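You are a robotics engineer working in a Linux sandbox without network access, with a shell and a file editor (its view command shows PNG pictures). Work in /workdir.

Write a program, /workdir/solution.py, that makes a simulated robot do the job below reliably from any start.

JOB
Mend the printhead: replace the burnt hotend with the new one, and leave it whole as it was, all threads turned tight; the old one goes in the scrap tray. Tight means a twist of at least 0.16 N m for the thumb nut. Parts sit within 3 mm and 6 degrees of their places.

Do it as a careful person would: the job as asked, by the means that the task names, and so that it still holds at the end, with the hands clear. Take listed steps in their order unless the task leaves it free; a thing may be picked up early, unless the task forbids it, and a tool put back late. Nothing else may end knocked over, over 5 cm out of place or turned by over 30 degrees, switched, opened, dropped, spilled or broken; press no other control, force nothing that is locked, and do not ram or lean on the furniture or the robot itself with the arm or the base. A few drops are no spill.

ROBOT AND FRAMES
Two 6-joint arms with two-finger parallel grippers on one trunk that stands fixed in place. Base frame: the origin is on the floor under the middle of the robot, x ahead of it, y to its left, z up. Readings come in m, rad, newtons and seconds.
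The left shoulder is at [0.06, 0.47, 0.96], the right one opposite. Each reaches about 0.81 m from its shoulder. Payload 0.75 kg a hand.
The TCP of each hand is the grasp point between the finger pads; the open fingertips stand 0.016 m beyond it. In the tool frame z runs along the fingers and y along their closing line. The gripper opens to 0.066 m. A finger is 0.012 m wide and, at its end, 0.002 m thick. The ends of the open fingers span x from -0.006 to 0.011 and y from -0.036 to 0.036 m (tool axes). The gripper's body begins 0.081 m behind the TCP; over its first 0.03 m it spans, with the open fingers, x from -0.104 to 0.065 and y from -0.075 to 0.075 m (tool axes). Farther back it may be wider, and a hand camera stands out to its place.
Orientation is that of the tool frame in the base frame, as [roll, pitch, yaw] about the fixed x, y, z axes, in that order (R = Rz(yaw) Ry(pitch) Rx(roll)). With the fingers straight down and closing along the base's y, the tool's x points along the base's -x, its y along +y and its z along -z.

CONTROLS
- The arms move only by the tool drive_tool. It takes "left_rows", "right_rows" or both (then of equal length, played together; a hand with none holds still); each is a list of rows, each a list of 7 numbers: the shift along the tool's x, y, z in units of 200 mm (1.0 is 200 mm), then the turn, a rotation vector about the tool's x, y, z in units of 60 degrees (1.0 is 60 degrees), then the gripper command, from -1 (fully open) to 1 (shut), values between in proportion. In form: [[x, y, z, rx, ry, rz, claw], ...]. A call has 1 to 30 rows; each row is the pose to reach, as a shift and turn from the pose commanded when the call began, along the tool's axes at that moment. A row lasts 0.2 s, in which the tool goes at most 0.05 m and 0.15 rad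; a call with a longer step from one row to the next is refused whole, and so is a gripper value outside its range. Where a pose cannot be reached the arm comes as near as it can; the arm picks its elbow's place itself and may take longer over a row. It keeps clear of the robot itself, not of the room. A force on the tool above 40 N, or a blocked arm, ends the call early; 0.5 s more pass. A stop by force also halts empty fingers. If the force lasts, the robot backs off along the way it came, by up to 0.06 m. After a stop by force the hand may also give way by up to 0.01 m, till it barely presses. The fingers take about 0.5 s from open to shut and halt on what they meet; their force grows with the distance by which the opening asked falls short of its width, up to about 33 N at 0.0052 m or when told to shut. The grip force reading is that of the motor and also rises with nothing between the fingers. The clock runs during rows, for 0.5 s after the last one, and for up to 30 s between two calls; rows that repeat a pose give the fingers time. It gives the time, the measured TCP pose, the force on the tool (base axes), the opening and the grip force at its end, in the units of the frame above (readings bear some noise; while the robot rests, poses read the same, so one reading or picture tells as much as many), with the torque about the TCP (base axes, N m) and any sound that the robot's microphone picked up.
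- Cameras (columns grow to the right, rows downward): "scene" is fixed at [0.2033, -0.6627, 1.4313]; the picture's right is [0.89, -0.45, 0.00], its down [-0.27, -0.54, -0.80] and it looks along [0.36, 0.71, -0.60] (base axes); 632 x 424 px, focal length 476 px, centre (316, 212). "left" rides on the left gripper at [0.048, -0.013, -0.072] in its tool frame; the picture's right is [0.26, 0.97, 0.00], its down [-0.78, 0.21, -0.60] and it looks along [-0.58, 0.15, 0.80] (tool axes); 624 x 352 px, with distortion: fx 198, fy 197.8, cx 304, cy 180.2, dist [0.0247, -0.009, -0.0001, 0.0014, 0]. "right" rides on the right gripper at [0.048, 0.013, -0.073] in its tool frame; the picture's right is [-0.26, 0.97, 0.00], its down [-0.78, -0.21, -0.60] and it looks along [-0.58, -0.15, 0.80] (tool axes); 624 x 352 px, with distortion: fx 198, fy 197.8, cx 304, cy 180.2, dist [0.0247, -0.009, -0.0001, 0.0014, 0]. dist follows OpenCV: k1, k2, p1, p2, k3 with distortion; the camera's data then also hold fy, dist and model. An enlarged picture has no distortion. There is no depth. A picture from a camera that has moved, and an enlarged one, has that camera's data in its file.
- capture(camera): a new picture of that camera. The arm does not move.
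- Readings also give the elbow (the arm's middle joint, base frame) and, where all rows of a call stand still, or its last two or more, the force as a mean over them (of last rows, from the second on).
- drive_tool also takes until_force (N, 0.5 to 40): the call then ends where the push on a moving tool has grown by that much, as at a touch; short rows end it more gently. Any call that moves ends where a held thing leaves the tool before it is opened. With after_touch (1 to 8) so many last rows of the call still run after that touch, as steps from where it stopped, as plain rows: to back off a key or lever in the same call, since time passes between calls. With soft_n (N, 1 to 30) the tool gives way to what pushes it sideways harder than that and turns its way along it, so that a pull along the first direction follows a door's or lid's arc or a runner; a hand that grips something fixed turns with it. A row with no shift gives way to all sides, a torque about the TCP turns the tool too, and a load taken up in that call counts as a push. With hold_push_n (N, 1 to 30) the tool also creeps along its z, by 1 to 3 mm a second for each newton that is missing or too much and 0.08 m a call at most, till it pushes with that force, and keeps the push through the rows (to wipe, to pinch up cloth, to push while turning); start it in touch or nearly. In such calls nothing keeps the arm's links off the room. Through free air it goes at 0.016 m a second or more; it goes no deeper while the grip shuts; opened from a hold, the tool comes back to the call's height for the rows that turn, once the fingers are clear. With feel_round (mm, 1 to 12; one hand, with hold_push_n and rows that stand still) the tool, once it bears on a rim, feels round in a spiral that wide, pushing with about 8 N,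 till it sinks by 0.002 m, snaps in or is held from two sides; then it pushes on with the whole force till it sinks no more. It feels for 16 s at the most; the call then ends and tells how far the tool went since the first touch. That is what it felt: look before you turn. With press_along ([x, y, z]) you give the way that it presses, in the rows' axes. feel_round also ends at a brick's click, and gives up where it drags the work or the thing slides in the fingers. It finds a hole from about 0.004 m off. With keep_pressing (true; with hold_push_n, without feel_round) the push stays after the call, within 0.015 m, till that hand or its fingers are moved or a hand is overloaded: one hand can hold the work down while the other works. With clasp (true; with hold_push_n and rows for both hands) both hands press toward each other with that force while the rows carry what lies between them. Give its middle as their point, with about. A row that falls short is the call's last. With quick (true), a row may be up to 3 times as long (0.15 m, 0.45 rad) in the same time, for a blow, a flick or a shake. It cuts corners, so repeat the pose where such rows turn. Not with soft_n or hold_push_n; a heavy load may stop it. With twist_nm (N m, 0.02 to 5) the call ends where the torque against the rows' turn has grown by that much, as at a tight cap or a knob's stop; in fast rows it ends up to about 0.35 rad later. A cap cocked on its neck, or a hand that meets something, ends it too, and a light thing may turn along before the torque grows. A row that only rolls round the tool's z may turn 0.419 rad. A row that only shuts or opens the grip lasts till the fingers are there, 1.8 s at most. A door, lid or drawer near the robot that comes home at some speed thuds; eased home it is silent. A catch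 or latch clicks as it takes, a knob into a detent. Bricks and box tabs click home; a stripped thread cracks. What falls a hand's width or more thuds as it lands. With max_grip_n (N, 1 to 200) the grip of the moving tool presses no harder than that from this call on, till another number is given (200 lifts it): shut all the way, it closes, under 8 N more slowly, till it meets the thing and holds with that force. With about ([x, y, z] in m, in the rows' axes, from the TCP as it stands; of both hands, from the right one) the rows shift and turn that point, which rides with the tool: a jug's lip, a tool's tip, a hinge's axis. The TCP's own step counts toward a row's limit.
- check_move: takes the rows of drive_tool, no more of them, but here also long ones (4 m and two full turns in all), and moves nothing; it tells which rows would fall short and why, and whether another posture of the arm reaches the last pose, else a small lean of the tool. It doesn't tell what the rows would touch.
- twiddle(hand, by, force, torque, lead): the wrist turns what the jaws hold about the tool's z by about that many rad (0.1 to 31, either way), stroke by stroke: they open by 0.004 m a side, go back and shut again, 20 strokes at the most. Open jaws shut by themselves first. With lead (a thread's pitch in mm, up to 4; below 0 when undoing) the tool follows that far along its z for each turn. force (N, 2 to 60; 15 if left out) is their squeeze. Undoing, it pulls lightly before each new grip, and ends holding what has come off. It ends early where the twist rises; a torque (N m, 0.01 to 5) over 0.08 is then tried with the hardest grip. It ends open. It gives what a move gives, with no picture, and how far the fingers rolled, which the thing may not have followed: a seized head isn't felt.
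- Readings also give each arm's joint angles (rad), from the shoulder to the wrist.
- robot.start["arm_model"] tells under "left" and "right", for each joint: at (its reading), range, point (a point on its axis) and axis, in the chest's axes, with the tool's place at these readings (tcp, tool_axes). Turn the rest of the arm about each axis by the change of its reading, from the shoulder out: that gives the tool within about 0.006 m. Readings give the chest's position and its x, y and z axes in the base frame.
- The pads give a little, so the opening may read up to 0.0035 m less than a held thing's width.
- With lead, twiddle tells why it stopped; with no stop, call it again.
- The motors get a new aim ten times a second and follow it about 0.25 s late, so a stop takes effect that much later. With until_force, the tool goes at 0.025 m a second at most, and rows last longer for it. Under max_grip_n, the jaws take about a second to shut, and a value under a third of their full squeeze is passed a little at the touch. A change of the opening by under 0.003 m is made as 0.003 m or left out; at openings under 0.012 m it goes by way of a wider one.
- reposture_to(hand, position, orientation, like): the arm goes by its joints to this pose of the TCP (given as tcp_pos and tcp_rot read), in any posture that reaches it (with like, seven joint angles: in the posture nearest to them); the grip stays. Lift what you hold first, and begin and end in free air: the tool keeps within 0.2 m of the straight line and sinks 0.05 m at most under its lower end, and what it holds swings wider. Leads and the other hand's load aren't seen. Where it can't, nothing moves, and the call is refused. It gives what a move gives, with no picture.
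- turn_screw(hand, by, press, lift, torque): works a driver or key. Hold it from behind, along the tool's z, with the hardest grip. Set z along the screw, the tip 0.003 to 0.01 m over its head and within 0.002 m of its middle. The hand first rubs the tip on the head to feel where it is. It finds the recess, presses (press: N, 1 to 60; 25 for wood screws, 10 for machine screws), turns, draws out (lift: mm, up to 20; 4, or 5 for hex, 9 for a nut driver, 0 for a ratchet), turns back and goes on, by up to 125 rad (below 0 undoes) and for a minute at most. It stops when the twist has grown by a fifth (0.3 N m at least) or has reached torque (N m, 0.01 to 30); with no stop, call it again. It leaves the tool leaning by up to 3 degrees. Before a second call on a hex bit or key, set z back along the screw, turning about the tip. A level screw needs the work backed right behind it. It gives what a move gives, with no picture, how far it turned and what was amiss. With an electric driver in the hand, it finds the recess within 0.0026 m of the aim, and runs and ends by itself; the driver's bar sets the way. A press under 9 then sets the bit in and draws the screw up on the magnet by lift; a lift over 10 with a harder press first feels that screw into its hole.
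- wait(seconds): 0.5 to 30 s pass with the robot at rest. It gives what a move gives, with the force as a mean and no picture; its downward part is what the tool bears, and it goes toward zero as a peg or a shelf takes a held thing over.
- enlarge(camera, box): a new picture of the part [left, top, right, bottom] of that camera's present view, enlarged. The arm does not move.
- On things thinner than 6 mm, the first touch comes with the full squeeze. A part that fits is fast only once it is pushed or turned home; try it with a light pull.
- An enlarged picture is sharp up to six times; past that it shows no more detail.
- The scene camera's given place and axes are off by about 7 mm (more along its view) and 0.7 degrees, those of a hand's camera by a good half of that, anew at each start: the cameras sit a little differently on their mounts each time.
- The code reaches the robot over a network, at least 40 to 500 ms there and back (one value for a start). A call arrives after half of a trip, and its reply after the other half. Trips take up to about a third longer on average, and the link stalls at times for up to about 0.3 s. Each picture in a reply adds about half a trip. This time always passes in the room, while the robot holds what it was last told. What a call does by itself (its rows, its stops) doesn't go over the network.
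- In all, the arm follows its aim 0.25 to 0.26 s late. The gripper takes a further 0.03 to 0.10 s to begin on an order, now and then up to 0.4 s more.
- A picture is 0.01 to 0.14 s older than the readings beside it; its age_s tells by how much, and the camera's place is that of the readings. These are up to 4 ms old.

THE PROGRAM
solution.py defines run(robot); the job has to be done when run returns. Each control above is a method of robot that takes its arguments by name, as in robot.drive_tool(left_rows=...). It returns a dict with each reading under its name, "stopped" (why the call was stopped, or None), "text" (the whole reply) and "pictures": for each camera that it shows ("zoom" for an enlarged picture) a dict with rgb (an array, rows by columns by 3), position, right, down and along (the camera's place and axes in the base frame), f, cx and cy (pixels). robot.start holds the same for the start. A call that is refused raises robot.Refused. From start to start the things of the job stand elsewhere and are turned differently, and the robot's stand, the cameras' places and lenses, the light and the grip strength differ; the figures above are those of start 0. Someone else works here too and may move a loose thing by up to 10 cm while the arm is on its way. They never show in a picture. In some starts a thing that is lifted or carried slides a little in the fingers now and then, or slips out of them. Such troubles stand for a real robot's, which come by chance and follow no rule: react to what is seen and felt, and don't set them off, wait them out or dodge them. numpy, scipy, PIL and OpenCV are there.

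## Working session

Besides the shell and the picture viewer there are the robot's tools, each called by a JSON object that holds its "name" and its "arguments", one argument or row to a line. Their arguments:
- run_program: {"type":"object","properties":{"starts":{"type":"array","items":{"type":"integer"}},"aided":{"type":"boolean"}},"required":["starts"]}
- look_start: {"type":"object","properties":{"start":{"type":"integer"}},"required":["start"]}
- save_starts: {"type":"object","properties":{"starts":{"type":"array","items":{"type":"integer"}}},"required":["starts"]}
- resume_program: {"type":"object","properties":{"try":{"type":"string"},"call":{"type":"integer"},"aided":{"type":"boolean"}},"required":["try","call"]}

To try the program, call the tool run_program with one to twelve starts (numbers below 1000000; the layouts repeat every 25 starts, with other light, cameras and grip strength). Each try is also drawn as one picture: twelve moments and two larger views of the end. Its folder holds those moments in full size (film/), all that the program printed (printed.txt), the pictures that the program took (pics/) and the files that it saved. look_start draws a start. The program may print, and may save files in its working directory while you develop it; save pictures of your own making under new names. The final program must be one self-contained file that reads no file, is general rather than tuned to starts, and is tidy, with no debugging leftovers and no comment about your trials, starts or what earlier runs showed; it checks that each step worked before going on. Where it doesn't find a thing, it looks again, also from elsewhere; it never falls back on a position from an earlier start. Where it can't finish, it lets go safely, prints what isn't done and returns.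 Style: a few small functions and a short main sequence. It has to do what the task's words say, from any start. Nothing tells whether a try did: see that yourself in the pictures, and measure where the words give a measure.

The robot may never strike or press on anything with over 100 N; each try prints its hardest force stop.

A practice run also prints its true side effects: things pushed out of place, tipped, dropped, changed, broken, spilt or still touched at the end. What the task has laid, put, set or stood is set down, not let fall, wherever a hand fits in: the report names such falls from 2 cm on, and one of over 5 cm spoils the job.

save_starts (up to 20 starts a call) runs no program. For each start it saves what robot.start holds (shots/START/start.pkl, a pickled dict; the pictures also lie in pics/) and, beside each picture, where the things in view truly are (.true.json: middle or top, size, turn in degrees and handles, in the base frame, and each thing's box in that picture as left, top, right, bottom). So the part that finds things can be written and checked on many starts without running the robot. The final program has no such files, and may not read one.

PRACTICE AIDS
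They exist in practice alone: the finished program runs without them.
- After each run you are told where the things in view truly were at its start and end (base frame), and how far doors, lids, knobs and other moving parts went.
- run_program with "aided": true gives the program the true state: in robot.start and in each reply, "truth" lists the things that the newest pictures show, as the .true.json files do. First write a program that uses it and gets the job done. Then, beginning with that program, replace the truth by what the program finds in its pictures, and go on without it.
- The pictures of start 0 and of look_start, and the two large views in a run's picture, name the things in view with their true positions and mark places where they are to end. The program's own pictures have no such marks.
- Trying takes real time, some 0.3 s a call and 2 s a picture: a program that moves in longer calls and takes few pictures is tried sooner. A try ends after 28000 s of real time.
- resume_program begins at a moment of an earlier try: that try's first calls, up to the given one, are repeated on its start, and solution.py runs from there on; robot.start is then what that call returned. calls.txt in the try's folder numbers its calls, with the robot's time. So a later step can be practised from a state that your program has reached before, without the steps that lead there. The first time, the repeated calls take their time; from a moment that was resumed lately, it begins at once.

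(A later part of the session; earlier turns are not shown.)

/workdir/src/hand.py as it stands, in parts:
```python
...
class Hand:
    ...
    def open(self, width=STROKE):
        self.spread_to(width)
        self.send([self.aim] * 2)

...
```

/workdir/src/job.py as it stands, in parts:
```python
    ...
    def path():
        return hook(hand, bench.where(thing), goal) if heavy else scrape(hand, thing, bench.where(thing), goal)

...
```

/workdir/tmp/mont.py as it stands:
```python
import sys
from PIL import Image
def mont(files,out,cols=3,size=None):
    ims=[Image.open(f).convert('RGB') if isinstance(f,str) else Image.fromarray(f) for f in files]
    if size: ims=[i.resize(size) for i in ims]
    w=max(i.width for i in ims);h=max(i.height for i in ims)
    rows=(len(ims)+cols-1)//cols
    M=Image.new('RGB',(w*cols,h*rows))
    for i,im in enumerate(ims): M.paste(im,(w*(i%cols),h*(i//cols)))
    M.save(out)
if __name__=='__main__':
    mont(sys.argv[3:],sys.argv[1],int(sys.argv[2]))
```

View /workdir/tmp/a.png

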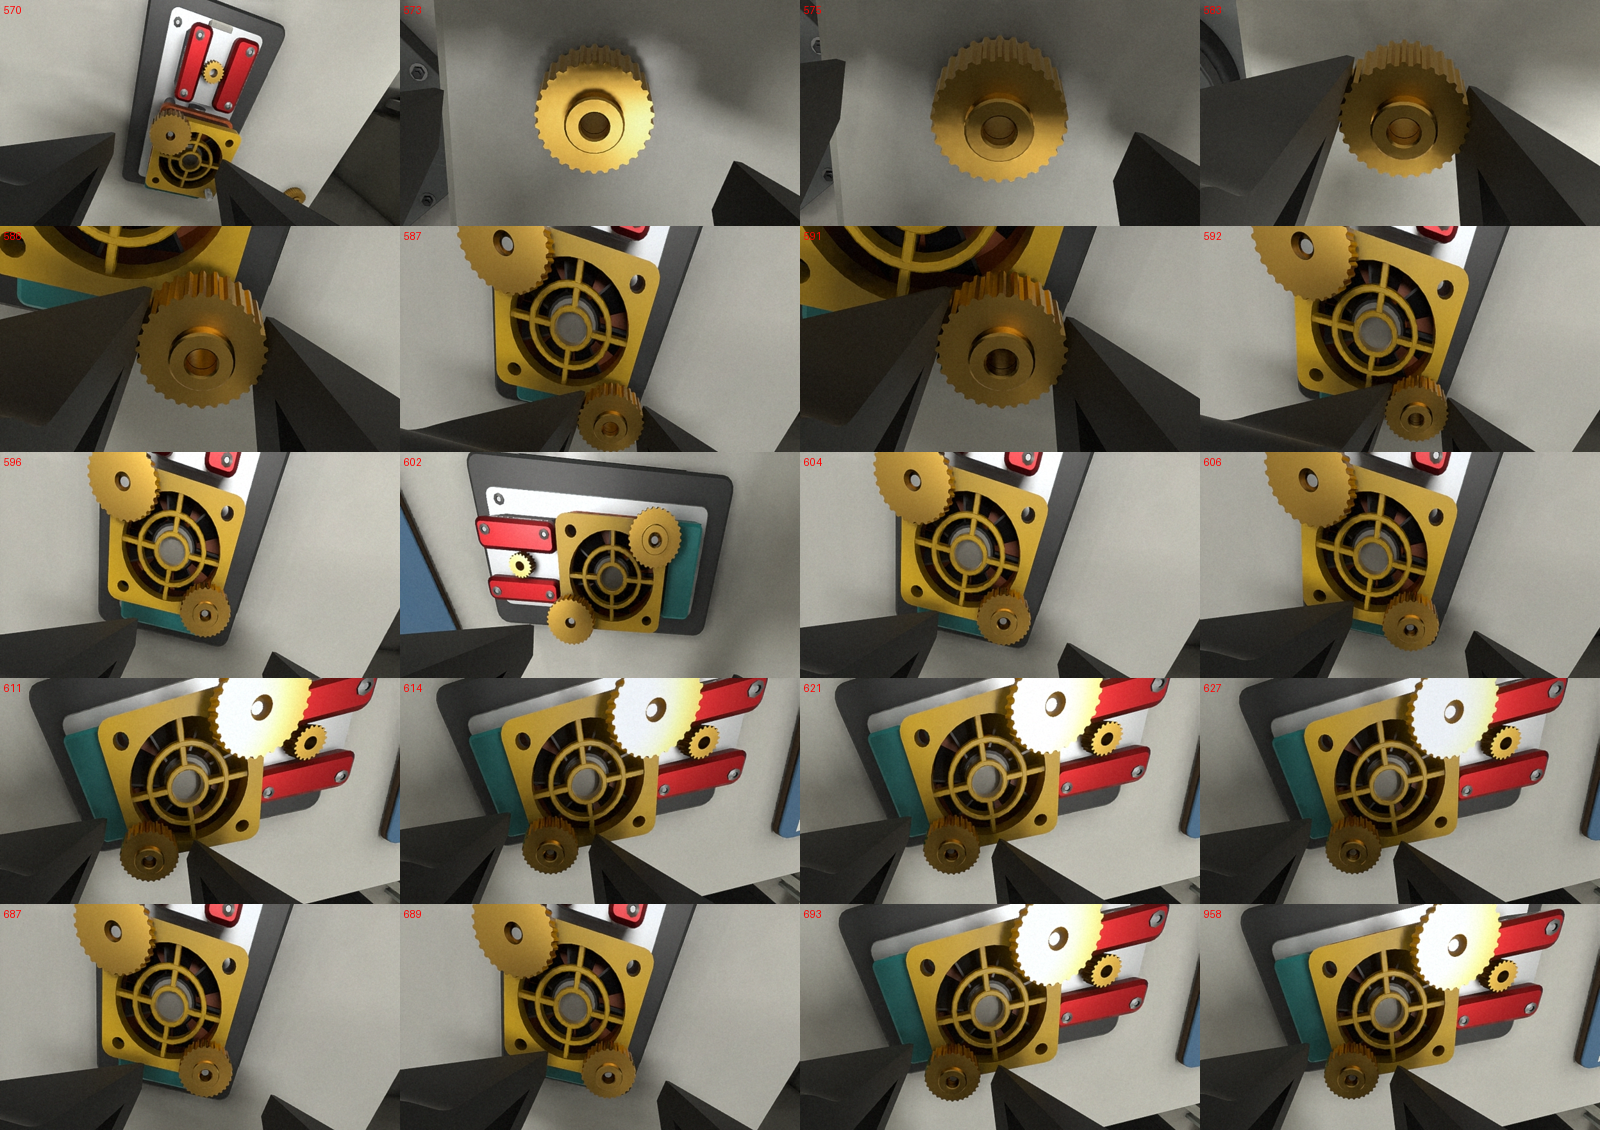

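```bash
cd /workdir; python3 - <<'E'
import sys; sys.path.insert(0,'tmp')
from mont import mont
from PIL import Image, ImageDraw
import numpy as np
ns=[148,149,156,159,160,162,163,165,167,168,170,171,174,175,176,178,180,181,182,185]
ims=[]
for n in ns:
    im=Image.open(f'runs/047_start105/pics/{n}_zoom.png').convert('RGB').resize((400,226)); ImageDraw.Draw(im).text((4,4),str(n),fill=(255,0,0)); ims.append(np.array(im))
mont(ims,'tmp/a.png',4)
E
cat src/vis.py
```

```text
"""Mend the printhead.

The left hand unscrews the two thumb nuts and parks them, the fan guard, the fan, the clamp plate and the air duct
on the bench. It leaves the burnt hotend where the right hand can take it to the scrap tray, seats the new one,
puts the parts back in reverse order and turns both nuts tight.

Things are found in the hand cameras by their colours and then measured by fitting edge models. One Kalman filter
holds their poses together with the errors of the arms' joints and of the camera mounts. Each step is checked by
sight or by feel, and begun afresh if it did not work.
"""
import contextlib
import functools
import itertools
from dataclasses import dataclass

import cv2
import numpy as np
from scipy.spatial import ConvexHull
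from scipy.spatial.distance import cdist
from scipy.spatial.transform import Rotation

MM = 0.001
DEG = np.pi / 180


# ---------------------------------------------------------------- geometry

def pose(p=(0, 0, 0), R=None):
    T = np.eye(4)
    T[:3, 3] = p
    if R is not None:
        T[:3, :3] = R
    return T


def rot(v):
    return Rotation.from_rotvec(v).as_matrix()


def rotvec(R):
    return Rotation.from_matrix(R).as_rotvec()


def planar(x, y, z, yaw):
    return pose((x, y, z), rot((0, 0, yaw)))


def yaw_of(T):
    return np.arctan2(T[1, 0], T[0, 0])


def inv(T):
    return pose(-T[:3, :3].T @ T[:3, 3], T[:3, :3].T)


def apply(T, X):
    return np.asarray(X) @ T[:3, :3].T + T[:3, 3]


def gap(A, B):
    """Shift and turn, in the outer frame's axes, that take pose A to pose B."""
    return np.r_[B[:3, 3] - A[:3, 3], rotvec(B[:3, :3] @ A[:3, :3].T)]


def moved(T, d):
    return pose(T[:3, 3] + d[:3], rot(d[3:]) @ T[:3, :3])


def raised(T, dz):
    return pose(T[:3, 3] + (0, 0, dz), T[:3, :3])


def norm(v):
    return np.linalg.norm(v, axis=-1)


# ---------------------------------------------------------------- shapes (sizes in mm)

def outline(lx, ly, r, z, at=(0, 0), n=5):
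    """Rectangle at height z whose corners are cut by arcs of n points."""
    pts = []
    for k, (sx, sy) in enumerate([(1, 1), (-1, 1), (-1, -1), (1, -1)]):
        for a in (k + np.linspace(0, 1, n)) * np.pi / 2:
            pts.append((at[0] + sx * (lx / 2 - r) + r * np.cos(a), at[1] + sy * (ly / 2 - r) + r * np.sin(a), z))
    return np.array(pts)


def circle(r, z, at=(0, 0), n=24):
    a = np.arange(n) * 2 * np.pi / n
    return np.c_[at[0] + r * np.cos(a), at[1] + r * np.sin(a), np.full(n, z)]


def slab(lx, ly, r, z0, z1, at=(0, 0), top=0.0, foot=0.0, n=5):
    """Corner points of a rounded block with chamfers at its top and foot."""
    levels = [(z0, foot), (z1, top)] + [(z, 0) for z, c in [(z0 + foot, foot), (z1 - top, top)] if c]
    return np.vstack([outline(lx - 2 * c, ly - 2 * c, max(r - c, 0.05), z, at, n) for z, c in levels])


def rod(r, z0, z1, at=(0, 0), n=24):
    return np.vstack([circle(r, z0, at, n), circle(r, z1, at, n)])


class Model:
    """Convex solids, and loops drawn on upward faces, as points along their edges, which may be rough.

    Shades only hide and touch other things; of a hollow model, nothing else does."""

    def __init__(self, solids, loops=(), shades=(), pitch=1.5, rough=0.0, hollow=False):
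        up = np.array([0, 0, 1.0])
        self.rough = rough * MM
        self.solids = [pts * MM for pts in [*solids, *shades]]
        self.planes, edges, base = [], [], 0
        for k, pts in enumerate([*solids, *shades]):
            hull = ConvexHull(pts)
            self.planes.append(np.unique(hull.equations.round(5), axis=0) * [1, 1, 1, MM])
            normal = hull.equations[:, :3]
            for f, others in enumerate(hull.neighbors if k < len(solids) else ()):
                for j, g in enumerate(others):
                    if g > f and normal[f] @ normal[g] < 0.999:
                        edges.append((*(base + np.delete(hull.simplices[f], j)), normal[f], normal[g], k))
            base += len(pts) * (k < len(solids))
        if hollow:
            del self.solids[:len(solids)], self.planes[:len(solids)]
        for pts in loops:
            edges += [(base + i, base + (i + 1) % len(pts), up, up, -1) for i in range(len(pts))]
            base += len(pts)
        self.corners = np.vstack([*solids, *loops]) * MM
        a, b, n1, n2, owner = map(np.array, zip(*edges))
        span = self.corners[b] - self.corners[a]
        count = np.maximum(1, np.round(norm(span) / (pitch * MM))).astype(int)
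        e = np.repeat(np.arange(len(a)), count)
        self.ends = a[e], b[e], np.concatenate([(np.arange(c) + 0.5) / c for c in count])[:, None]
        self.points = self.corners[a[e]] + span[e] * self.ends[2]
        self.size = norm(np.vstack(self.solids)).max()
        self.tangent = (span / norm(span)[:, None])[e]
        self.length = (norm(span) / count)[e] / (pitch * MM)
        self.n1, self.n2, self.owner = n1[e], n2[e], owner[e]
        self.crease = (np.sum(self.n1 * self.n2, 1) < 0.5) | (self.owner < 0)

    def facing(self, eye):
        """Which edge points make an outline or a sharp crease as seen from eye, and which an outline."""
        ray = eye - self.points
        f1, f2 = np.sum(ray * self.n1, 1) > 0, np.sum(ray * self.n2, 1) > 0
        return (f1 != f2) | (f1 & f2 & self.crease), f1 != f2

    def hides(self, eye, X, grow=-0.1 * MM):
        """Which of the points X lie behind this model as seen from eye."""
        hidden = np.zeros(len(X), bool)
        for planes in self.planes:
            d0 = X @ planes[:, :3].T + planes[:, 3] - grow
            d1 = eye @ planes[:, :3].T + planes[:, 3] - grow
            t = d0 / (d0 - d1 + 1e-12)
            enter = np.where(d0 > 0, np.where(d1 > 0, 9, t), 0).max(1)
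            leave = np.where((d1 > 0) & (d0 <= 0), t, 1).min(1)
            hidden |= enter < leave
        return hidden

    def holds(self, X, grow):
        """Whether any of the points X lies within grow of this model."""
        return any(np.any((X @ planes[:, :3].T + planes[:, 3]).max(1) < grow) for planes in self.planes)


def touching(these, those, margin):
    """Whether two lists of posed models come within margin of each other."""
    for a, A in these:
        for b, B in those:
            T = inv(B) @ A
            if norm(T[:3, 3]) < a.size + b.size + margin and (
                    b.holds(apply(T, a.points[::4]), margin) or a.holds(apply(inv(T), b.points[::4]), margin)):
                return True
    return False


# ---------------------------------------------------------------- pictures

class Picture:
    """An enlarged (distortion-free) picture; poses are given in its camera's frame."""

    def __init__(self, data):
        self.rgb = data['rgb']
        self.f = np.array([data['f'], data.get('fy', data['f'])])
        self.c = np.array([data['cx'], data['cy']]) - 0.5
        self.size = np.array(self.rgb.shape[1::-1])
        self.given = pose(data['position'], Rotation.from_matrix(
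            np.c_[data['right'], data['down'], data['along']]).as_matrix())
        self.tone = cv2.GaussianBlur(self.rgb.astype(np.float32), (0, 0), 0.7)

    def project(self, X):
        return X[..., :2] / np.maximum(X[..., 2:], 1e-3) * self.f + self.c

    def ray(self, px):
        px = np.asarray(px, float)
        return np.concatenate([(px - self.c) / self.f, np.ones(px.shape[:-1] + (1,))], -1)

    def sample(self, image, px):
        px = px.astype(np.float32)
        return cv2.remap(image, px[..., 0], px[..., 1], cv2.INTER_LINEAR, borderMode=cv2.BORDER_REPLICATE)

    def white(self):
        light = self.tone.sum(2)
        return np.median(self.tone[light >= np.percentile(light, 90)], 0)

    def share(self, colour, X, white):
        """The share of the points X at which the picture has this colour."""
        return colour(*(self.sample(self.tone, self.project(X)[None])[0] / white).T, 1).mean()

    def patches(self, colour, others, white, grow=5):
        """The pixels of each of the patches of a colour that the other things do not cover."""
        ground = cv2.medianBlur(self.rgb, 61).astype(np.float32)
        odd = norm(self.tone - ground) / (norm(ground) + 20)
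        mask = colour(*(self.tone / white).transpose(2, 0, 1), odd).astype(np.uint8)
        for model, T, _ in others:
            for solid in model.solids:
                px = np.clip(self.project(apply(T, solid)), -9999, 9999).astype(np.int32)
                cv2.fillConvexPoly(mask, cv2.convexHull(px), 0)
                cv2.polylines(mask, [cv2.convexHull(px)], True, 0, grow)
        mask = cv2.morphologyEx(mask, cv2.MORPH_OPEN, np.ones((2, 2)))
        count, label = cv2.connectedComponents(cv2.dilate(mask, np.ones((grow, grow))))
        return [np.argwhere((label == k) & (mask > 0))[:, ::-1] for k in range(1, count)]

    def visible(self, model, T, others=()):
        """Indices of the model's edge points that show, and their weights."""
        shown, rim = model.facing(inv(T)[:3, 3])
        i = np.flatnonzero(shown)
        X = apply(T, model.points[i])
        px = self.project(X)
        i = i[(X[:, 2] > 0.02) & np.all((px > 4) & (px < self.size - 5), 1)]
        i = i[(model.owner[i] < 0) | ~model.hides(inv(T)[:3, 3], model.points[i])]
        for other, To, grow in others:
            i = i[~other.hides(inv(To)[:3, 3], apply(inv(To) @ T, model.points[i]), grow)]
        return i, model.length[i] * np.where(rim[i] | (model.owner[i] < 0), 1.0, 0.5)

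    def normals(self, X, tangent):
        px = self.project(X)
        t = self.project(X + 1e-4 * tangent) - px
        t /= norm(t)[..., None] + 1e-9
        return px, t[..., ::-1] * [1, -1]

    def edges(self, px, n, reach, grain=1.0):
        """Offsets and strengths of colour edges along the normals n through the pixels px."""
        s = np.arange(-reach - 2, reach + 3)
        line = px[:, None] + s[None, :, None] * n[:, None]
        t = (n[:, ::-1] * [1, -1])[:, None]
        profile = sum(self.sample(self.tone, line + k * grain * t) for k in (-1.5, 0, 1.5)) / 3
        g = norm(profile[:, 2:] - profile[:, :-2])
        left, mid, right = g[:, :-2], g[:, 1:-1], g[:, 2:]
        contrast = mid / (profile[:, 2:-2].mean(2) + 30)
        peak = (mid > left) & (mid >= right) & (contrast > 0.05)
        offset = s[2:-2] + 0.5 * (left - right) / np.minimum(left - 2 * mid + right, -1e-6)
        return np.where(peak, offset, 1e3), np.where(peak, contrast / (contrast + 0.25), 0)

    def showing(self, group, T, others):
        """Visible edge points, their tangents and weights, of models posed within a group."""
        out = []
        for k, (model, A) in enumerate(group):
            mates = [(m, T @ B, -0.1 * MM) for j, (m, B) in enumerate(group) if j != k]
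            i, w = self.visible(model, T @ A, mates + list(others))
            out.append((apply(A, model.points[i]), model.tangent[i] @ A[:3, :3].T, w))
        return [np.concatenate(x) for x in zip(*out)]

    def fit(self, group, T, prior, cov, others, blur=4.0):
        """Draw a group's edges onto the picture's, from pose T. Gives pose, covariance and matched share."""
        pull = np.linalg.inv(cov)
        grain = max(1, group[0][0].rough * self.f[0] / T[2, 3])
        for k, width in enumerate(np.maximum(grain, np.r_[np.geomspace(blur, 1, 7), 1, 1])):
            if k % 3 == 0:
                P, tangent, w = self.showing(group, T, others)
            if w.sum() < 15:
                return T, cov, 0.0
            X = apply(T, P)
            px, n = self.normals(X, tangent @ T[:3, :3].T)
            offsets, strength = self.edges(px, n, int(2.5 * width) + 1, grain)
            score = strength * np.exp(-0.5 * (offsets / width) ** 2)
            best = np.arange(len(X)), score.argmax(1)
            g = np.c_[n * self.f, -np.sum(n * (px - self.c), 1)] / X[:, 2:]
            J = np.c_[g, np.cross(X - T[:3, 3], g)]
            W = w * score[best] / (2 * width) ** 2
            info = J.T @ (J * W[:, None]) + pull
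            T = moved(T, np.linalg.solve(info, J.T @ (W * offsets[best]) + pull @ gap(T, prior)))
        return T, np.linalg.inv(info), float(w @ (score[best] > 0.1) / w.sum())

    def edge_maps(self):
        """Nearness to an edge, for each of eight directions."""
        gx, gy = (cv2.Sobel(self.tone, -1, *d) / 4 for d in [(1, 0), (0, 1)])
        level = self.tone.mean(2) + 30
        maps = []
        for a in np.arange(8) * np.pi / 8:
            along = norm(gx * np.cos(a) + gy * np.sin(a)) - norm(gy * np.cos(a) - gx * np.sin(a))
            c = np.maximum(along / level - 0.03, 0).astype(np.float32)
            maps.append(cv2.GaussianBlur(cv2.dilate(c / (c + 0.15), np.ones((3, 3))), (0, 0), 1.5))
        return np.array(maps)

    def search(self, group, prior, cov, others, tries=6000, keep=4):
        """The likeliest poses among many drawn about the prior, with their scores."""
        P, tangent, w = self.showing(group, prior, others)
        if w.sum() < 15:
            return []
        rng = np.random.default_rng(0)
        i = rng.choice(len(P), 160, p=w / w.sum())
        root = np.linalg.cholesky(cov)
        z = rng.normal(size=(tries, 6))
        for spread in (0.3, 0.12, 0):
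            d = z @ root.T
            R = (rot(d[:, 3:]) @ prior[:3, :3]).transpose(0, 2, 1)
            px, n = self.normals(P[i] @ R + (prior[:3, 3] + d[:, :3])[:, None], tangent[i] @ R)
            u, v = np.clip(np.round(px), 0, self.size - 1).astype(int).transpose(2, 0, 1)
            way = np.round(np.arctan2(n[..., 1], n[..., 0]) * 8 / np.pi).astype(int) % 8
            score = self.edge_maps[way, v, u].mean(1)
            top = np.argsort(-score)[:40]
            if spread:
                z = np.repeat(z[top], tries // 120, 0)
                z += spread * rng.normal(size=z.shape)
        picks = []
        for k in np.argsort(-score)[:300]:
            if len(picks) < keep and all(norm(z[k] - z[j]) > 0.6 for j in picks):
                picks.append(k)
        return [(score[k], moved(prior, d[k])) for k in picks]

    def likenesses(self, model, px, turns, depth):
        """For each of the turns, the place at which the model best covers these pixels, and the misfit."""
        ways, rays = circle(1, 0, n=16)[:, :2], self.ray(px)
        hull = model.corners[ConvexHull(model.corners).vertices]
        X = (hull - hull.mean(0)) @ turns.transpose(0, 2, 1) + rays.mean(0) * depth
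        own = ((X[..., :2] / X[..., 2:] - rays.mean(0)[:2]) @ ways.T).max(1)
        seen = (rays[:, :2] @ ways.T).max(0)
        a, b = (extent - extent @ ways @ ways.T / 8 for extent in (own, seen))
        scale = (a @ b / norm(a) ** 2)[:, None]
        middles = np.c_[(seen - scale * own) @ ways / 8, np.ones(len(turns))] * depth / scale
        return middles - turns @ hull.mean(0), norm(a * scale - b) / norm(b)

    def locate(self, group, prior, cov, others=(), start=None):
        """Fit a group near its prior pose, searching wider if that does not match well."""
        best = self.fit(group, prior if start is None else start, prior, cov, others)
        if best[2] < 0.88:
            for _, T in self.search(group, prior, cov, others):
                best = max(best, self.fit(group, T, prior, cov, others, 3.0), key=lambda f: f[2])
        return best
```

View /workdir/tmp/a.png

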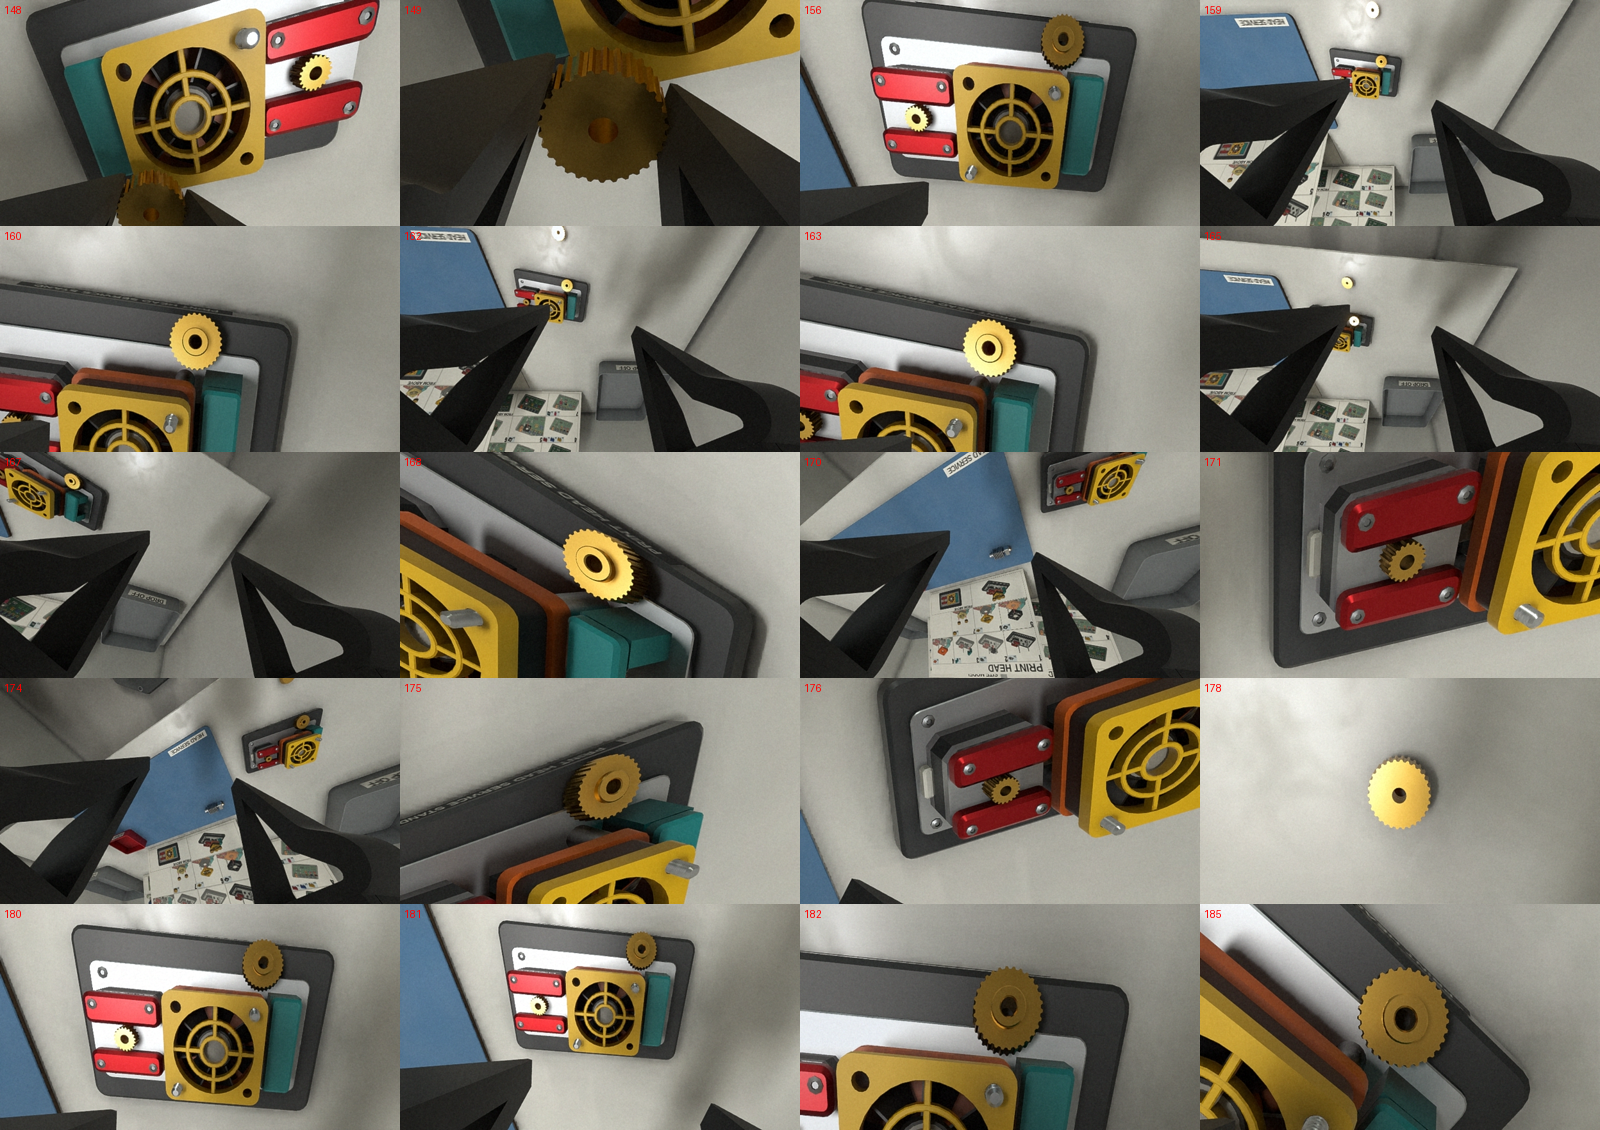

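```bash
cd /workdir; cat r.sh; cat src/devrun.py; cat tmp/ms.py; cat tmp/lg.py; cat src/est.py
```

```text
#!/bin/bash
# r.sh [state.pkl|-] [last]
cd /workdir; R=None; [ -n "$1" ] && [ "$1" != "-" ] && R="'/workdir/runs/$1'"; echo -e "\nRESUME, LAST = $R, ${2:-None}" > src/cfg.py; ./b.sh src/devrun.py src/cfg.py


import os, pickle, sys, time, traceback
np.set_printoptions(precision=2, suppress=True, linewidth=200)
FITS = []
import builtins
def print(*a, **k):
    with open('log.txt', 'a') as f: builtins.print(*a, file=f)


class Spy:
    def __init__(s, robot, n=0):
        s.r, s.n, s.start, s.Refused, s.truth, s.log = robot, n, robot.start, robot.Refused, robot.start.get('truth'), []

    time = 0

    def __getattr__(s, name):
        if name.startswith('__'): raise AttributeError(name)
        def call(**k):
            s.n += 1
            r = getattr(s.r, name)(**k)
            s.truth = r.get('truth') or s.truth; s.time = r.get('time') or s.time
            for p in r.get('pictures', {}).values(): p['call'] = s.n
            s.log.append((s.n, name, k, {a: b for a, b in r.items() if a != 'pictures'}))
            if name != 'enlarge': s.last = r
            odd = [l for l in r['text'].split('\n') if not l.startswith(('time', 'left_', 'right_', 'chest', 'left joints', 'right joints', 'pictures', 'truth'))]
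            odd = [l for l in odd if not l.startswith('stops so far')]
            if name != 'enlarge' and odd: print('  #', s.n, odd)
            return r
        return call


_pi = Picture.__init__
def _init(self, data):
    _pi(self, data); self.call = data.get('call', 0); self.data = {k: v for k, v in data.items() if k != 'rgb'}
Picture.__init__ = _init
NAMES = {id(v): k for k, v in list(globals().items()) if isinstance(v, Model)}
NAMES.update({id(v): f'F{k}' for k, v in FINGERS.items()})
_loc = Picture.locate
def _locate(self, group, prior, cov, others=(), start=None):
    T, c, m = _loc(self, group, prior, cov, others, start)
    FITS.append(dict(call=self.call, data=self.data, group=[(NAMES[id(a)], A) for a, A in group], prior=prior, cov=cov, T=T, post=c, match=m,
                     others=[(NAMES[id(a)], A, g) for a, A, g in others]))
    return T, c, m
Picture.locate = _locate


def dump(spy):
    pickle.dump(FITS, open('fits.pkl', 'wb')); pickle.dump(spy.log, open('log.pkl', 'wb'))


class Pk(pickle.Pickler):
    def persistent_id(s, o):
        if isinstance(o, Model): return NAMES[id(o)]
        if isinstance(o, Spy): return 'spy'
        if isinstance(o, type) and o.__module__ == __name__: return o.__name__
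        return None


def checkpoint(state, spy, tag):
    with open(f'state_{tag}.pkl', 'wb') as f: Pk(f).dump((spy.n, state))
    print(f'== checkpoint {tag} call {spy.n} time {spy.time} cpu {time.process_time():.0f}', time.strftime('%T'))


def restore(path, spy):
    class Up(pickle.Unpickler):
        def persistent_load(s, k):
            return spy if k == 'spy' else FINGERS[int(k[1:])] if k in ('F1', 'F-1') else globals()[k]
    spy.n, state = Up(open(path, 'rb')).load()
    return state


def err(hand, T):
    d = gap(T, hand.tool)
    return np.r_[d[:3] * 1000, d[3:] / DEG]


def run(robot):
    spy = Spy(robot)
    try: main(spy)
    except Exception as e:
        print(traceback.format_exc()); builtins.print('CRASH', spy.n, repr(e))
    finally: dump(spy)


def truth(robot, name):
    return [t for t in robot.truth or [] if name.split()[-1] in t['name'] and (name.split()[-1] not in ('fan', 'hotend') or t['name'].endswith(name))]


def report(robot, bench, thing):
    T = bench.where(thing)
    c = apply(T, (0.01 * (thing is bench.stand), 0, thing.height / 2))
    ts = sorted(truth(robot, thing.name), key=lambda t: norm(np.array(t.get('centre', t.get('top'))) - c))
    print('   ', thing.name, 'at', c * 1000, round(yaw_of(T) / DEG, 1), '| true', *[(t.get('centre', t.get('top')), t['yaw'], t.get('tilt')) for t in ts[:1]])


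_match = Bench.match
def _m(self, hand, picture, thing, start=None):
    ok = _match(self, hand, picture, thing, start); f = FITS[-1]
    d = gap(f['prior'], f['T']); R = hand.camera[:3, :3]
    print(f"  match {hand.robot.n} {thing.name} {f['match']:.2f}", R @ d[:3] * 1000, R @ d[3:] / DEG, f'f={picture.f[0]:.0f}')
    return ok
Bench.match = _m
_cl = Hand.check_load
def _c(self):
    g = self.grip; ok = _cl(self); d = gap(g, self.grip)
    print(f"  load {self.robot.n} {self.held.name} {max(f['match'] for f in FITS[-3:] if f['call'] == self.robot.n):.2f}", d[:3] * 1000, d[3:] / DEG, 'open', self.opening)
    return ok
Hand.check_load = _c
_sv = Bench.survey
def _s(self, hand, thing):
    spots = _sv(self, hand, thing); print('  survey', hand.robot.n, thing.name, [(p * 1000).round() for p in spots]); return spots
Bench.survey = _s
SHOTS = []


def shoot(hand, points, tag):
    pic = hand.photo(points)
    SHOTS.append(dict(tag=tag, call=pic.call, data=pic.data, camera=hand.camera, tool=hand.tool, opening=hand.opening, mount=hand.belief[hand.mount], truth=hand.robot.truth))
    pickle.dump(SHOTS, open('shots.pkl', 'wb'))
    return pic


def refresh(bench, robot):
    for h in (bench.left, bench.right): h.shoulder = h.chain.point[0]
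    for t, f in zip(bench.things, Bench(Dummy(robot)).things):
        for k in ('model', 'colour', 'patch', 'turns', 'seat', 'width', 'hold', 'rise', 'tumble'): setattr(t, k, getattr(f, k))


class Dummy:
    def __init__(s, robot): s.start = pickle.load(open('/workdir/shots/0/start.pkl', 'rb'))


def traced(name):
    f = globals()[name]
    def g(bench, hand, *a, **k):
        print(f'> {name} call {hand.robot.n} t={hand.robot.time}', hand.side, *[x.name for x in a if isinstance(x, Thing)])
        r = f(bench, hand, *a, **k)
        if name == 'sight': print('    on stand', gap(hand.held.home, inv(bench.belief[bench.stand]) @ hand.load) * [1e3, 1e3, 1e3, 1 / DEG, 1 / DEG, 1 / DEG], 'F', hand.reply[hand.side + '_wrist_force'])
        if name == 'wring': print('    wring', r, [(l[3]['left_wrist_torque'][2]) for l in hand.robot.log[-13:] if l[1] == 'drive_tool'])
        return r
    globals()[name] = g
for _n in ('pick_up', 'rake', 'set_down', 'sight', 'wring', 'do_up', 'undo', 'seat', 'recover'): traced(_n)
_in = Bench.inspect
def _i(self, hand, picture, part, near, cov):
    r = _in(self, hand, picture, part, near, cov)
    print(f"  inspect {hand.robot.n} {part.name} {FITS[-1]['match']:.2f}", None if r is None else gap(part.home, r) * [1e3, 1e3, 1e3, 1 / DEG, 1 / DEG, 1 / DEG]); return r
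Bench.inspect = _i
_rc = Bench.recognise
def _r(self, hand, thing, spot, *h):
    r = _rc(self, hand, thing, spot, *h); print('  recognise', hand.robot.n, thing.name, (spot * 1000).round(), r, r and round(np.arccos(min(1, self.belief[thing][2, 2])) / DEG), [(t.get('centre'), t.get('tilt')) for t in truth(hand.robot, thing.name)]); return r
Bench.recognise = _r


def main(robot):
    if RESUME:
        bench, first = restore(RESUME, robot); refresh(bench, robot)
    else:
        bench, first = Bench(robot), 0
    for k, (step, *args) in list(enumerate(plan(bench)))[first:LAST]:
        print(f'=== {k} {step.__name__}', *[a.name for a in args])
        attempt(bench, step, *args)
        for a in args: report(robot, bench, a)
        checkpoint((bench, k + 1), robot, k + 1)
    for hand in (bench.left, bench.right): let_go(bench, hand)
    builtins.print('DONE', robot.n, robot.time)


_fo = Hand.follow
def _f(self, joints, free=True):
    q0, sag, play = self.q.copy(), self.sag.copy(), self.play.copy()
    _fo(self, joints, free)
    d = gap(self.chain.forward(joints[-1])[0] @ pose((0, 0, TIP)), self.chain.forward(self.q)[0] @ pose((0, 0, TIP)))
    with open('moves.txt', 'a') as f:
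        builtins.print(self.robot.n, self.side[0], len(joints), int(free), 'go', np.round((joints[-1] - q0) * 1e3).astype(int), 'short', np.round((joints[-1] - self.q) * 1e3).astype(int),
                       'mm', (d[:3] * 1e3).round(1), 'sag', np.round(sag * 1e3).astype(int), 'play', np.round(play * 1e3).astype(int), file=f)
Hand.follow = _f


_dip = Hand.dip
def _d(self, T, point, depth):
    def land():
        step, J = self.steps_to(T, point); m = apply(self.tool, point) - apply(T, point)
        return (m - J[:, 1] * m[2] / J[2, 1])[:2] * 1e3, m * 1e3
    a = land(); q0 = self.q.copy(); r = _dip(self, T, point, depth); b = land()
    print('  dip', self.robot.n, self.held.name, 'before', a[0], 'h', round(a[1][2], 1), 'after', b[0], b[1], 'dq', ((self.q - q0) * 1e3).round(1), 'excess', round((self.aim - self.q - self.sag - self.play)[1] * 1e3))
    return r
Hand.dip = _d


_jg = Hand.jiggle
def _j(self):
    a = self.tool; q0 = self.q.copy(); _jg(self)
    print('  jiggle', self.robot.n, self.held.name, gap(a, self.tool)[:3] * 1e3, 'dq', ((self.q - q0) * 1e3).round(1))
Hand.jiggle = _j


"ms.py cols run:call ... [-p]"
from sf import *
ims=[]
for a in sys.argv[2:]:
    if a.startswith('-'): continue
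    run,cs=a.split(':'); F=fits(run)
    for c in map(int,cs.split(',')):
        fs=[f for f in F if f['call']==c]; last={}
        for f in fs:
            k=f['group'][0][0]
            if k not in last or f['match']>=last[k]['match']: last[k]=f
        pic=picof(run,fs[0])
        im=overlay(pic,[] if '-p' in sys.argv else [(unpack(f)[0],f['T'],unpack(f)[1]) for f in last.values()])
        cv2.putText(im,f'{run[4:]} {c} '+' '.join(f"{k}:{f['match']:.2f}" for k,f in last.items()),(4,16),0,0.55,(255,0,0),2);ims.append(im)
mont(ims,'/workdir/tmp/a.png',int(sys.argv[1]))
import pickle,sys,glob,numpy as np
L=pickle.load(open(glob.glob(f'/workdir/runs/{sys.argv[1]}')[0]+'/log.pkl','rb')); a,b=map(int,sys.argv[2:4]); key=sys.argv[4] if len(sys.argv)>4 else None
for n,name,k,r in L:
    if a<=n<=b and name=='drive_tool':
        s='left' if 'left_rows' in k else 'right'
        tr=[(t.get('centre'),t['yaw']) for t in r.get('truth') or [] if key and key in t['name']]
        print(n,len(k[s+'_rows']),round(k[s+'_rows'][-1][6],1),np.round(np.array(r[s+'_tcp_pos'])*1e3,1),'j6',r[s+'_joint angles'][6],'op',r[s+'_opening'],r[s+'_grip_force'],'F',r[s+'_wrist_force'],(r['stopped'] or '')[:50],*tr)


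# ---------------------------------------------------------------- where things are

def spread(shift, turn):
    """Covariance of a pose from standard deviations in mm and degrees, one value or three of each."""
    return np.diag(np.r_[np.ones(3) * shift * MM, np.ones(3) * turn * DEG] ** 2)


def both(R):
    return np.kron(np.eye(2), R)


def lever(r):
    """Carries a small shift and turn over to a point r away."""
    L = np.eye(6)
    L[:3, 3:] = np.cross(r, np.eye(3))
    return L


class Belief:
    """One Kalman filter over the arms' joint errors, the camera mounts and the poses of things."""

    def __init__(self):
        self.value, self.slot, self.cov = {}, {}, np.zeros((0, 0))

    def __getitem__(self, key):
        return self.value[key]

    def set(self, key, value, cov):
        if key not in self.slot:
            self.slot[key] = slice(len(self.cov), len(self.cov) + 6)
            self.cov = np.pad(self.cov, (0, 6))
        self.value[key] = value
        self.fade(key, np.zeros(6), cov)

    def fade(self, key, keep, cov):
        s = self.slot[key]
        self.cov[s] *= keep[:, None]
        self.cov[:, s] *= keep
        self.cov[s, s] += cov

    def loosen(self, key, cov):
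        self.fade(key, np.ones(6), cov)

    def link(self, effects):
        """Sensitivity matrix and covariance of a pose that depends on the given entries."""
        A = np.zeros((6, len(self.cov)))
        for key, effect in effects.items():
            A[:, self.slot[key]] = effect
        return A, A @ self.cov @ A.T + spread(0.02, 0.01)

    def learn(self, effects, change, after):
        A, before = self.link(effects)
        K = self.cov @ A.T @ np.linalg.inv(before)
        self.cov -= K @ (before - after) @ K.T
        self.cov = (self.cov + self.cov.T) / 2
        for key, s in self.slot.items():
            v, d = self.value[key], K[s] @ change
            self.value[key] = moved(v, d) if v.ndim == 2 else v + d


class Chain:
    """Kinematics of one arm."""

    def __init__(self, model, chest):
        i = [k for k, (low, high) in enumerate(model['range']) if high > low]
        self.index = i
        self.q0, self.limits = np.array(model['at'])[i], np.array(model['range'])[i]
        self.point = np.array(model['point'])[i] + chest
        self.axis = np.array(model['axis'])[i] / norm(np.array(model['axis'])[i])[:, None]
        self.tool = pose(np.add(model['tcp'], chest), Rotation.from_matrix(np.transpose(model['tool_axes'])).as_matrix())

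    def forward(self, q):
        """Tool pose and Jacobian."""
        M, points, axes = np.eye(4), [], []
        for p, a, R in zip(self.point, self.axis, rot(self.axis * (q - self.q0)[:, None])):
            points.append(apply(M, p))
            axes.append(M[:3, :3] @ a)
            M = M @ pose(p - R @ p, R)
        T = M @ self.tool
        return T, np.c_[np.cross(axes, T[:3, 3] - points), axes].T

    def inverse(self, T, q):
        """Joints near q that give pose T, or None."""
        for _ in range(40):
            F, J = self.forward(q)
            e = gap(F, T)
            if norm(e) < 1e-6:
                return q
            step = np.linalg.solve(J.T @ J + 1e-6 * np.eye(6), J.T @ e)
            q = q + step * min(1, 0.4 / np.abs(step).max())
        return None
```

```bash
cd /workdir; ./r.sh - 3
```

```text
(no output)
```

{"name": "run_program", "arguments": {
  "starts": [105],
  "aided": true
}}

```text
start 105: the program ran to its end; ended at 283 s after 127 calls; force stops 0; side effects: none; picture: runs/049_start105/film.png
truly, at the start (base frame, m): print head stand middle [0.565, 0.281, 0.782], turned -99.0 degrees; new hotend middle [0.663, 0.072, 0.76], turned 92.0 degrees; clamp plate middle [0.566, 0.291, 0.788], turned -99.0 degrees; heat sink fan middle [0.566, 0.291, 0.799], turned -99.0 degrees; fan guard middle [0.566, 0.291, 0.811], turned -99.0 degrees; air duct middle [0.572, 0.33, 0.776], turned -99.0 degrees; thumb nut middle [0.583, 0.268, 0.821], turned -99.0 degrees; thumb nut middle [0.55, 0.314, 0.821], turned -99.0 degrees; scrap tray top [0.663, -0.31, 0.752], turned -90.0 degrees; print head board middle [0.593, -0.115, 0.744], turned -90.0 degrees
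truly, at the end (base frame, m): print head stand middle [0.565, 0.281, 0.782], turned -99.0 degrees; new hotend middle [0.663, 0.072, 0.76], turned 92.0 degrees; clamp plate middle [0.566, 0.291, 0.788], turned -99.0 degrees; heat sink fan middle [0.566, 0.291, 0.799], turned -99.0 degrees; fan guard middle [0.566, 0.291, 0.811], turned -99.0 degrees; air duct middle [0.573, 0.329, 0.776], turned -99.0 degrees; thumb nut middle [0.446, 0.313, 0.746], turned -84.0 degrees; thumb nut middle [0.478, 0.362, 0.746], turned -84.0 degrees; scrap tray top [0.663, -0.31, 0.752], turned -90.0 degrees; scrap tray middle [0.663, -0.31, 0.763], turned -90.0 degrees; print head board middle [0.593, -0.115, 0.744], turned -90.0 degrees; print head leaflet middle [0.862, -0.1, 0.873], turned -90.0 degrees
DONE 127 282.7
```

```bash
cd /workdir; awk 'NR>=105 && NR<=200 {printf "%s:%s:%s ", $1,$2,substr($4,1,1)} END{print ""}' runs/047_start105/calls.txt | fold -w 220; awk '$4=="enlarge"{print $1}' runs/047_start105/calls.txt > tmp/c.txt; ls runs/047_start105/pics | grep zoom.png | cut -c1-3 > tmp/p.txt; paste -d: tmp/c.txt tmp/p.txt | sed -n 38,90p | tr '\n' ' '; cat tmp/sf.py; cat src/x17.py
```

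```text
105:243.9:e 106:245.8:d 107:247.5:d 108:252.0:d 109:255.8:d 110:256.0:e 111:260.7:d 112:264.6:d 113:264.7:e 114:266.6:d 115:271.1:d 116:272.8:d 117:273.8:d 118:275.7:d 119:275.9:e 120:276.2:e 121:279.0:d 122:280.9:d 123:
282.4:d 124:283.4:d 125:284.5:d 126:289.9:d 127:290.1:e 128:293.1:d 129:293.3:e 130:293.6:e 131:296.6:d 132:296.7:e 133:297.1:e 134:299.7:d 135:299.9:e 136:302.4:d 137:302.5:e 138:302.8:e 139:307.7:d 140:307.9:e 141:308.
2:e 142:310.9:d 143:311.0:e 144:311.3:e 145:313.5:e 146:317.1:d 147:317.2:e 148:319.6:d 149:319.8:e 150:320.2:e 151:350.4:e 152:354.8:d 153:354.9:e 154:358.7:d 155:358.9:e 156:370.5:d 157:370.6:e 158:373.6:d 159:373.8:e 
160:375.7:d 161:377.4:d 162:378.7:d 163:380.7:d 164:380.9:e 165:386.8:d 166:386.9:e 167:389.3:d 168:390.6:d 169:392.4:d 170:392.6:e 171:398.4:d 172:401.1:d 173:401.3:e 174:403.1:d 175:403.3:e 176:405.4:d 177:407.1:d 178:
409.4:d 179:409.6:e 180:409.9:e 181:414.2:d 182:414.4:e 183:416.9:d 184:418.2:d 185:420.1:d 186:420.2:e 187:423.1:d 188:423.3:e 189:425.4:d 190:425.5:e 191:427.6:d 192:429.3:d 193:430.6:d 194:433.4:d 195:433.6:e 196:433.
9:e 197:438.1:d 198:438.2:e 199:440.5:d 200:442.0:d 
110:137 113:141 119:148 120:149 127:156 129:159 130:160 132:162 133:163 135:165 137:167 138:168 140:170 141:171 143:174 144:175 145:176 147:178 149:180 150:181 151:182 153:185 155:187 157:190 159:192 164:197 166:199 170:204 173:207 175:209 179:213 180:214 182:217 186:221 188:223 190:225 195:230 196:231 198:234 202:238 204:240 206:242 211:247 212:248 214:251 218:255 220:257 222:259 229:266 230:267 232:270 236:274 238:276 "show fits: sf.py run cols call..."
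import sys,pickle,glob,re
sys.path[:0]=['/workdir','/workdir/tmp']
import numpy as np,cv2
from PIL import Image
import types
S=types.ModuleType('S');sys.modules['S']=S
exec(''.join(open(f'/workdir/src/{f}.py').read() for f in('vis','est','parts','hand','bench','job')),S.__dict__)
from mont import mont
np.set_printoptions(precision=2,suppress=True,linewidth=200)
def model(n): return S.FINGERS[int(n[1:])] if n in('F1','F-1') else getattr(S,n)
def rundir(r): return r if '/' in r else glob.glob(f'/workdir/runs/{r}*')[0]
def picof(run,f):
    import json
    d=rundir(run)
    for j in sorted(glob.glob(d+'/pics/*_zoom.json')):
        if j not in _J: _J[j]=json.load(open(j))
    c=[j for j in _J if j.startswith(d+'/') and np.allclose(_J[j]['position'],f['data']['position'],atol=1e-6) and all(abs(_J[j][k]-f['data'][k])<1e-6 for k in('cx','cy','f','age_s'))]
    return S.Picture(dict(f['data'],rgb=np.array(Image.open(c[0][:-4]+'png').convert('RGB'))))
_J={}
def fits(run): return pickle.load(open(rundir(run)+'/fits.pkl','rb'))
def unpack(f): return [(model(n),A) for n,A in f['group']],[(model(n),A,g) for n,A,g in f['others']]
def overlay(pic,items,scale=1,g=0.75):
    im=cv2.resize((255*(pic.rgb/255.)**g).astype(np.uint8),None,fx=scale,fy=scale,interpolation=cv2.INTER_CUBIC)
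    for k,(grp,T,oth) in enumerate(items):
        P,t,w=pic.showing(grp,T,oth)
        for p in (pic.project(S.apply(T,P[w>0]))+0.5)*scale-0.5:
            cv2.circle(im,tuple(np.round(p*16).astype(int)),10,[(0,255,255),(255,0,255),(0,255,0)][k%3],-1,cv2.LINE_AA,4)
    return im
def show(run,calls,cols=3,scale=1,plain=False):
    F=fits(run);ims=[]
    for c in calls:
        fs=[f for f in F if f['call']==c]
        last={}
        for f in fs:
            k=f['group'][0][0]
            if k not in last or f['match']>=last[k]['match']: last[k]=f
        pic=picof(run,fs[0])
        im=overlay(pic,[] if plain else [(unpack(f)[0],f['T'],unpack(f)[1]) for f in last.values()],scale)
        cv2.putText(im,f'{c} '+' '.join(f"{k}:{f['match']:.2f}" for k,f in last.items()),(4,16),0,0.55,(255,0,0),2);ims.append(im)
    mont(ims,'/workdir/tmp/a.png',cols)
if __name__=='__main__':
    a=[x for x in sys.argv[1:] if not x.startswith('-')]
    show(a[0],[int(x) for x in a[2:]],int(a[1]),1.5 if '-b' in sys.argv else 1,'-p' in sys.argv)
def shots(run): return pickle.load(open(rundir(run)+'/shots.pkl','rb'))


DROPPED, RNG = set(), None
_tv = Bench.travel
def _t(self, hand, T):
    global RNG
    RNG = RNG or np.random.default_rng(int(abs(hand.robot.start['left_wrist_force'][0] * 1e4 + hand.robot.start['left_tcp_pos'][0] * 1e5)) + SEED)
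    part = hand.held
    if part and hand is self.left and self.stand.known:
        a, b = hand.load, T @ hand.grip
        S = inv(self.belief[self.stand])
        ts = [t for t in np.linspace(0, 1, 40) if (lambda p: -0.065 < p[0] < 0.085 and abs(p[1]) < 0.048)(apply(S, a[:3, 3] + t * (b - a)[:3, 3]))]
        key = part, ts[:1] == [0]
        if ts and norm((b - a)[:2, 3]) > 0.05 and key not in DROPPED:
            DROPPED.add(key)
            if RNG.random() < CHANCE.get(part.name, 0.5):
                t = RNG.choice(ts[1:] or ts); way = gap(hand.tool, T)
                P = moved(hand.tool, way * t); P[2, 3] = hand.tool[2, 3] - a[2, 3] + BENCH + 0.094
                _tv(self, hand, P)
                at = (S @ hand.load)[:3, 3]
                hand.claw = -1.0; hand.send([hand.aim] * 2)
                hand.move(pose(way[:3] * (1, 1, 0) / norm(way[:2]) * 0.025) @ hand.tool)
                ts = truth(hand.robot, part.name)
                print('  DROP', hand.robot.n, part.name, 'from', (at * 1e3).round(), 'to', *[((apply(S, t['centre']) * 1e3).round(), t['tilt']) for t in ts], 'stand', [(t['centre'], t['yaw']) for t in truth(hand.robot, 'stand')])
                raise Stopped('DROPPED')
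    _tv(self, hand, T)
Bench.travel = _t
_rm = Bench.rummage
def _r2(self, hand, part, turn):
    t0 = time.process_time()
    r = _rm(self, hand, part, turn); print('  rummage', hand.robot.n, part.name, r, round(time.process_time() - t0, 1)); return r
Bench.rummage = _r2
_sv2 = Bench.survey
def _s2(self, hand, thing):
    with open(f'sur_{hand.robot.n + 1}.pkl', 'wb') as f: Pk(f).dump((hand.robot.n, (self, dict(part=self.things.index(thing), truth=hand.robot.truth))))
    return _sv2(self, hand, thing)
Bench.survey = _s2
def attempt(bench, step, *args):
    for left in range(4, -1, -1):
        try:
            return step(bench, *args)
        except Trouble as trouble:
            for hand in (bench.left, bench.right):
                with contextlib.suppress(Trouble):
                    recover(bench, hand)
            if not left or 'nowhere' in str(trouble):
                raise
            print(f'Trying again: {trouble}.')
SEED, CHANCE = 1, dict.fromkeys(["fan","fan guard","clamp plate","air duct"],0.15)|{"thumb nut":0.3,"new hotend":0.3,"burnt hotend":0.3}
```

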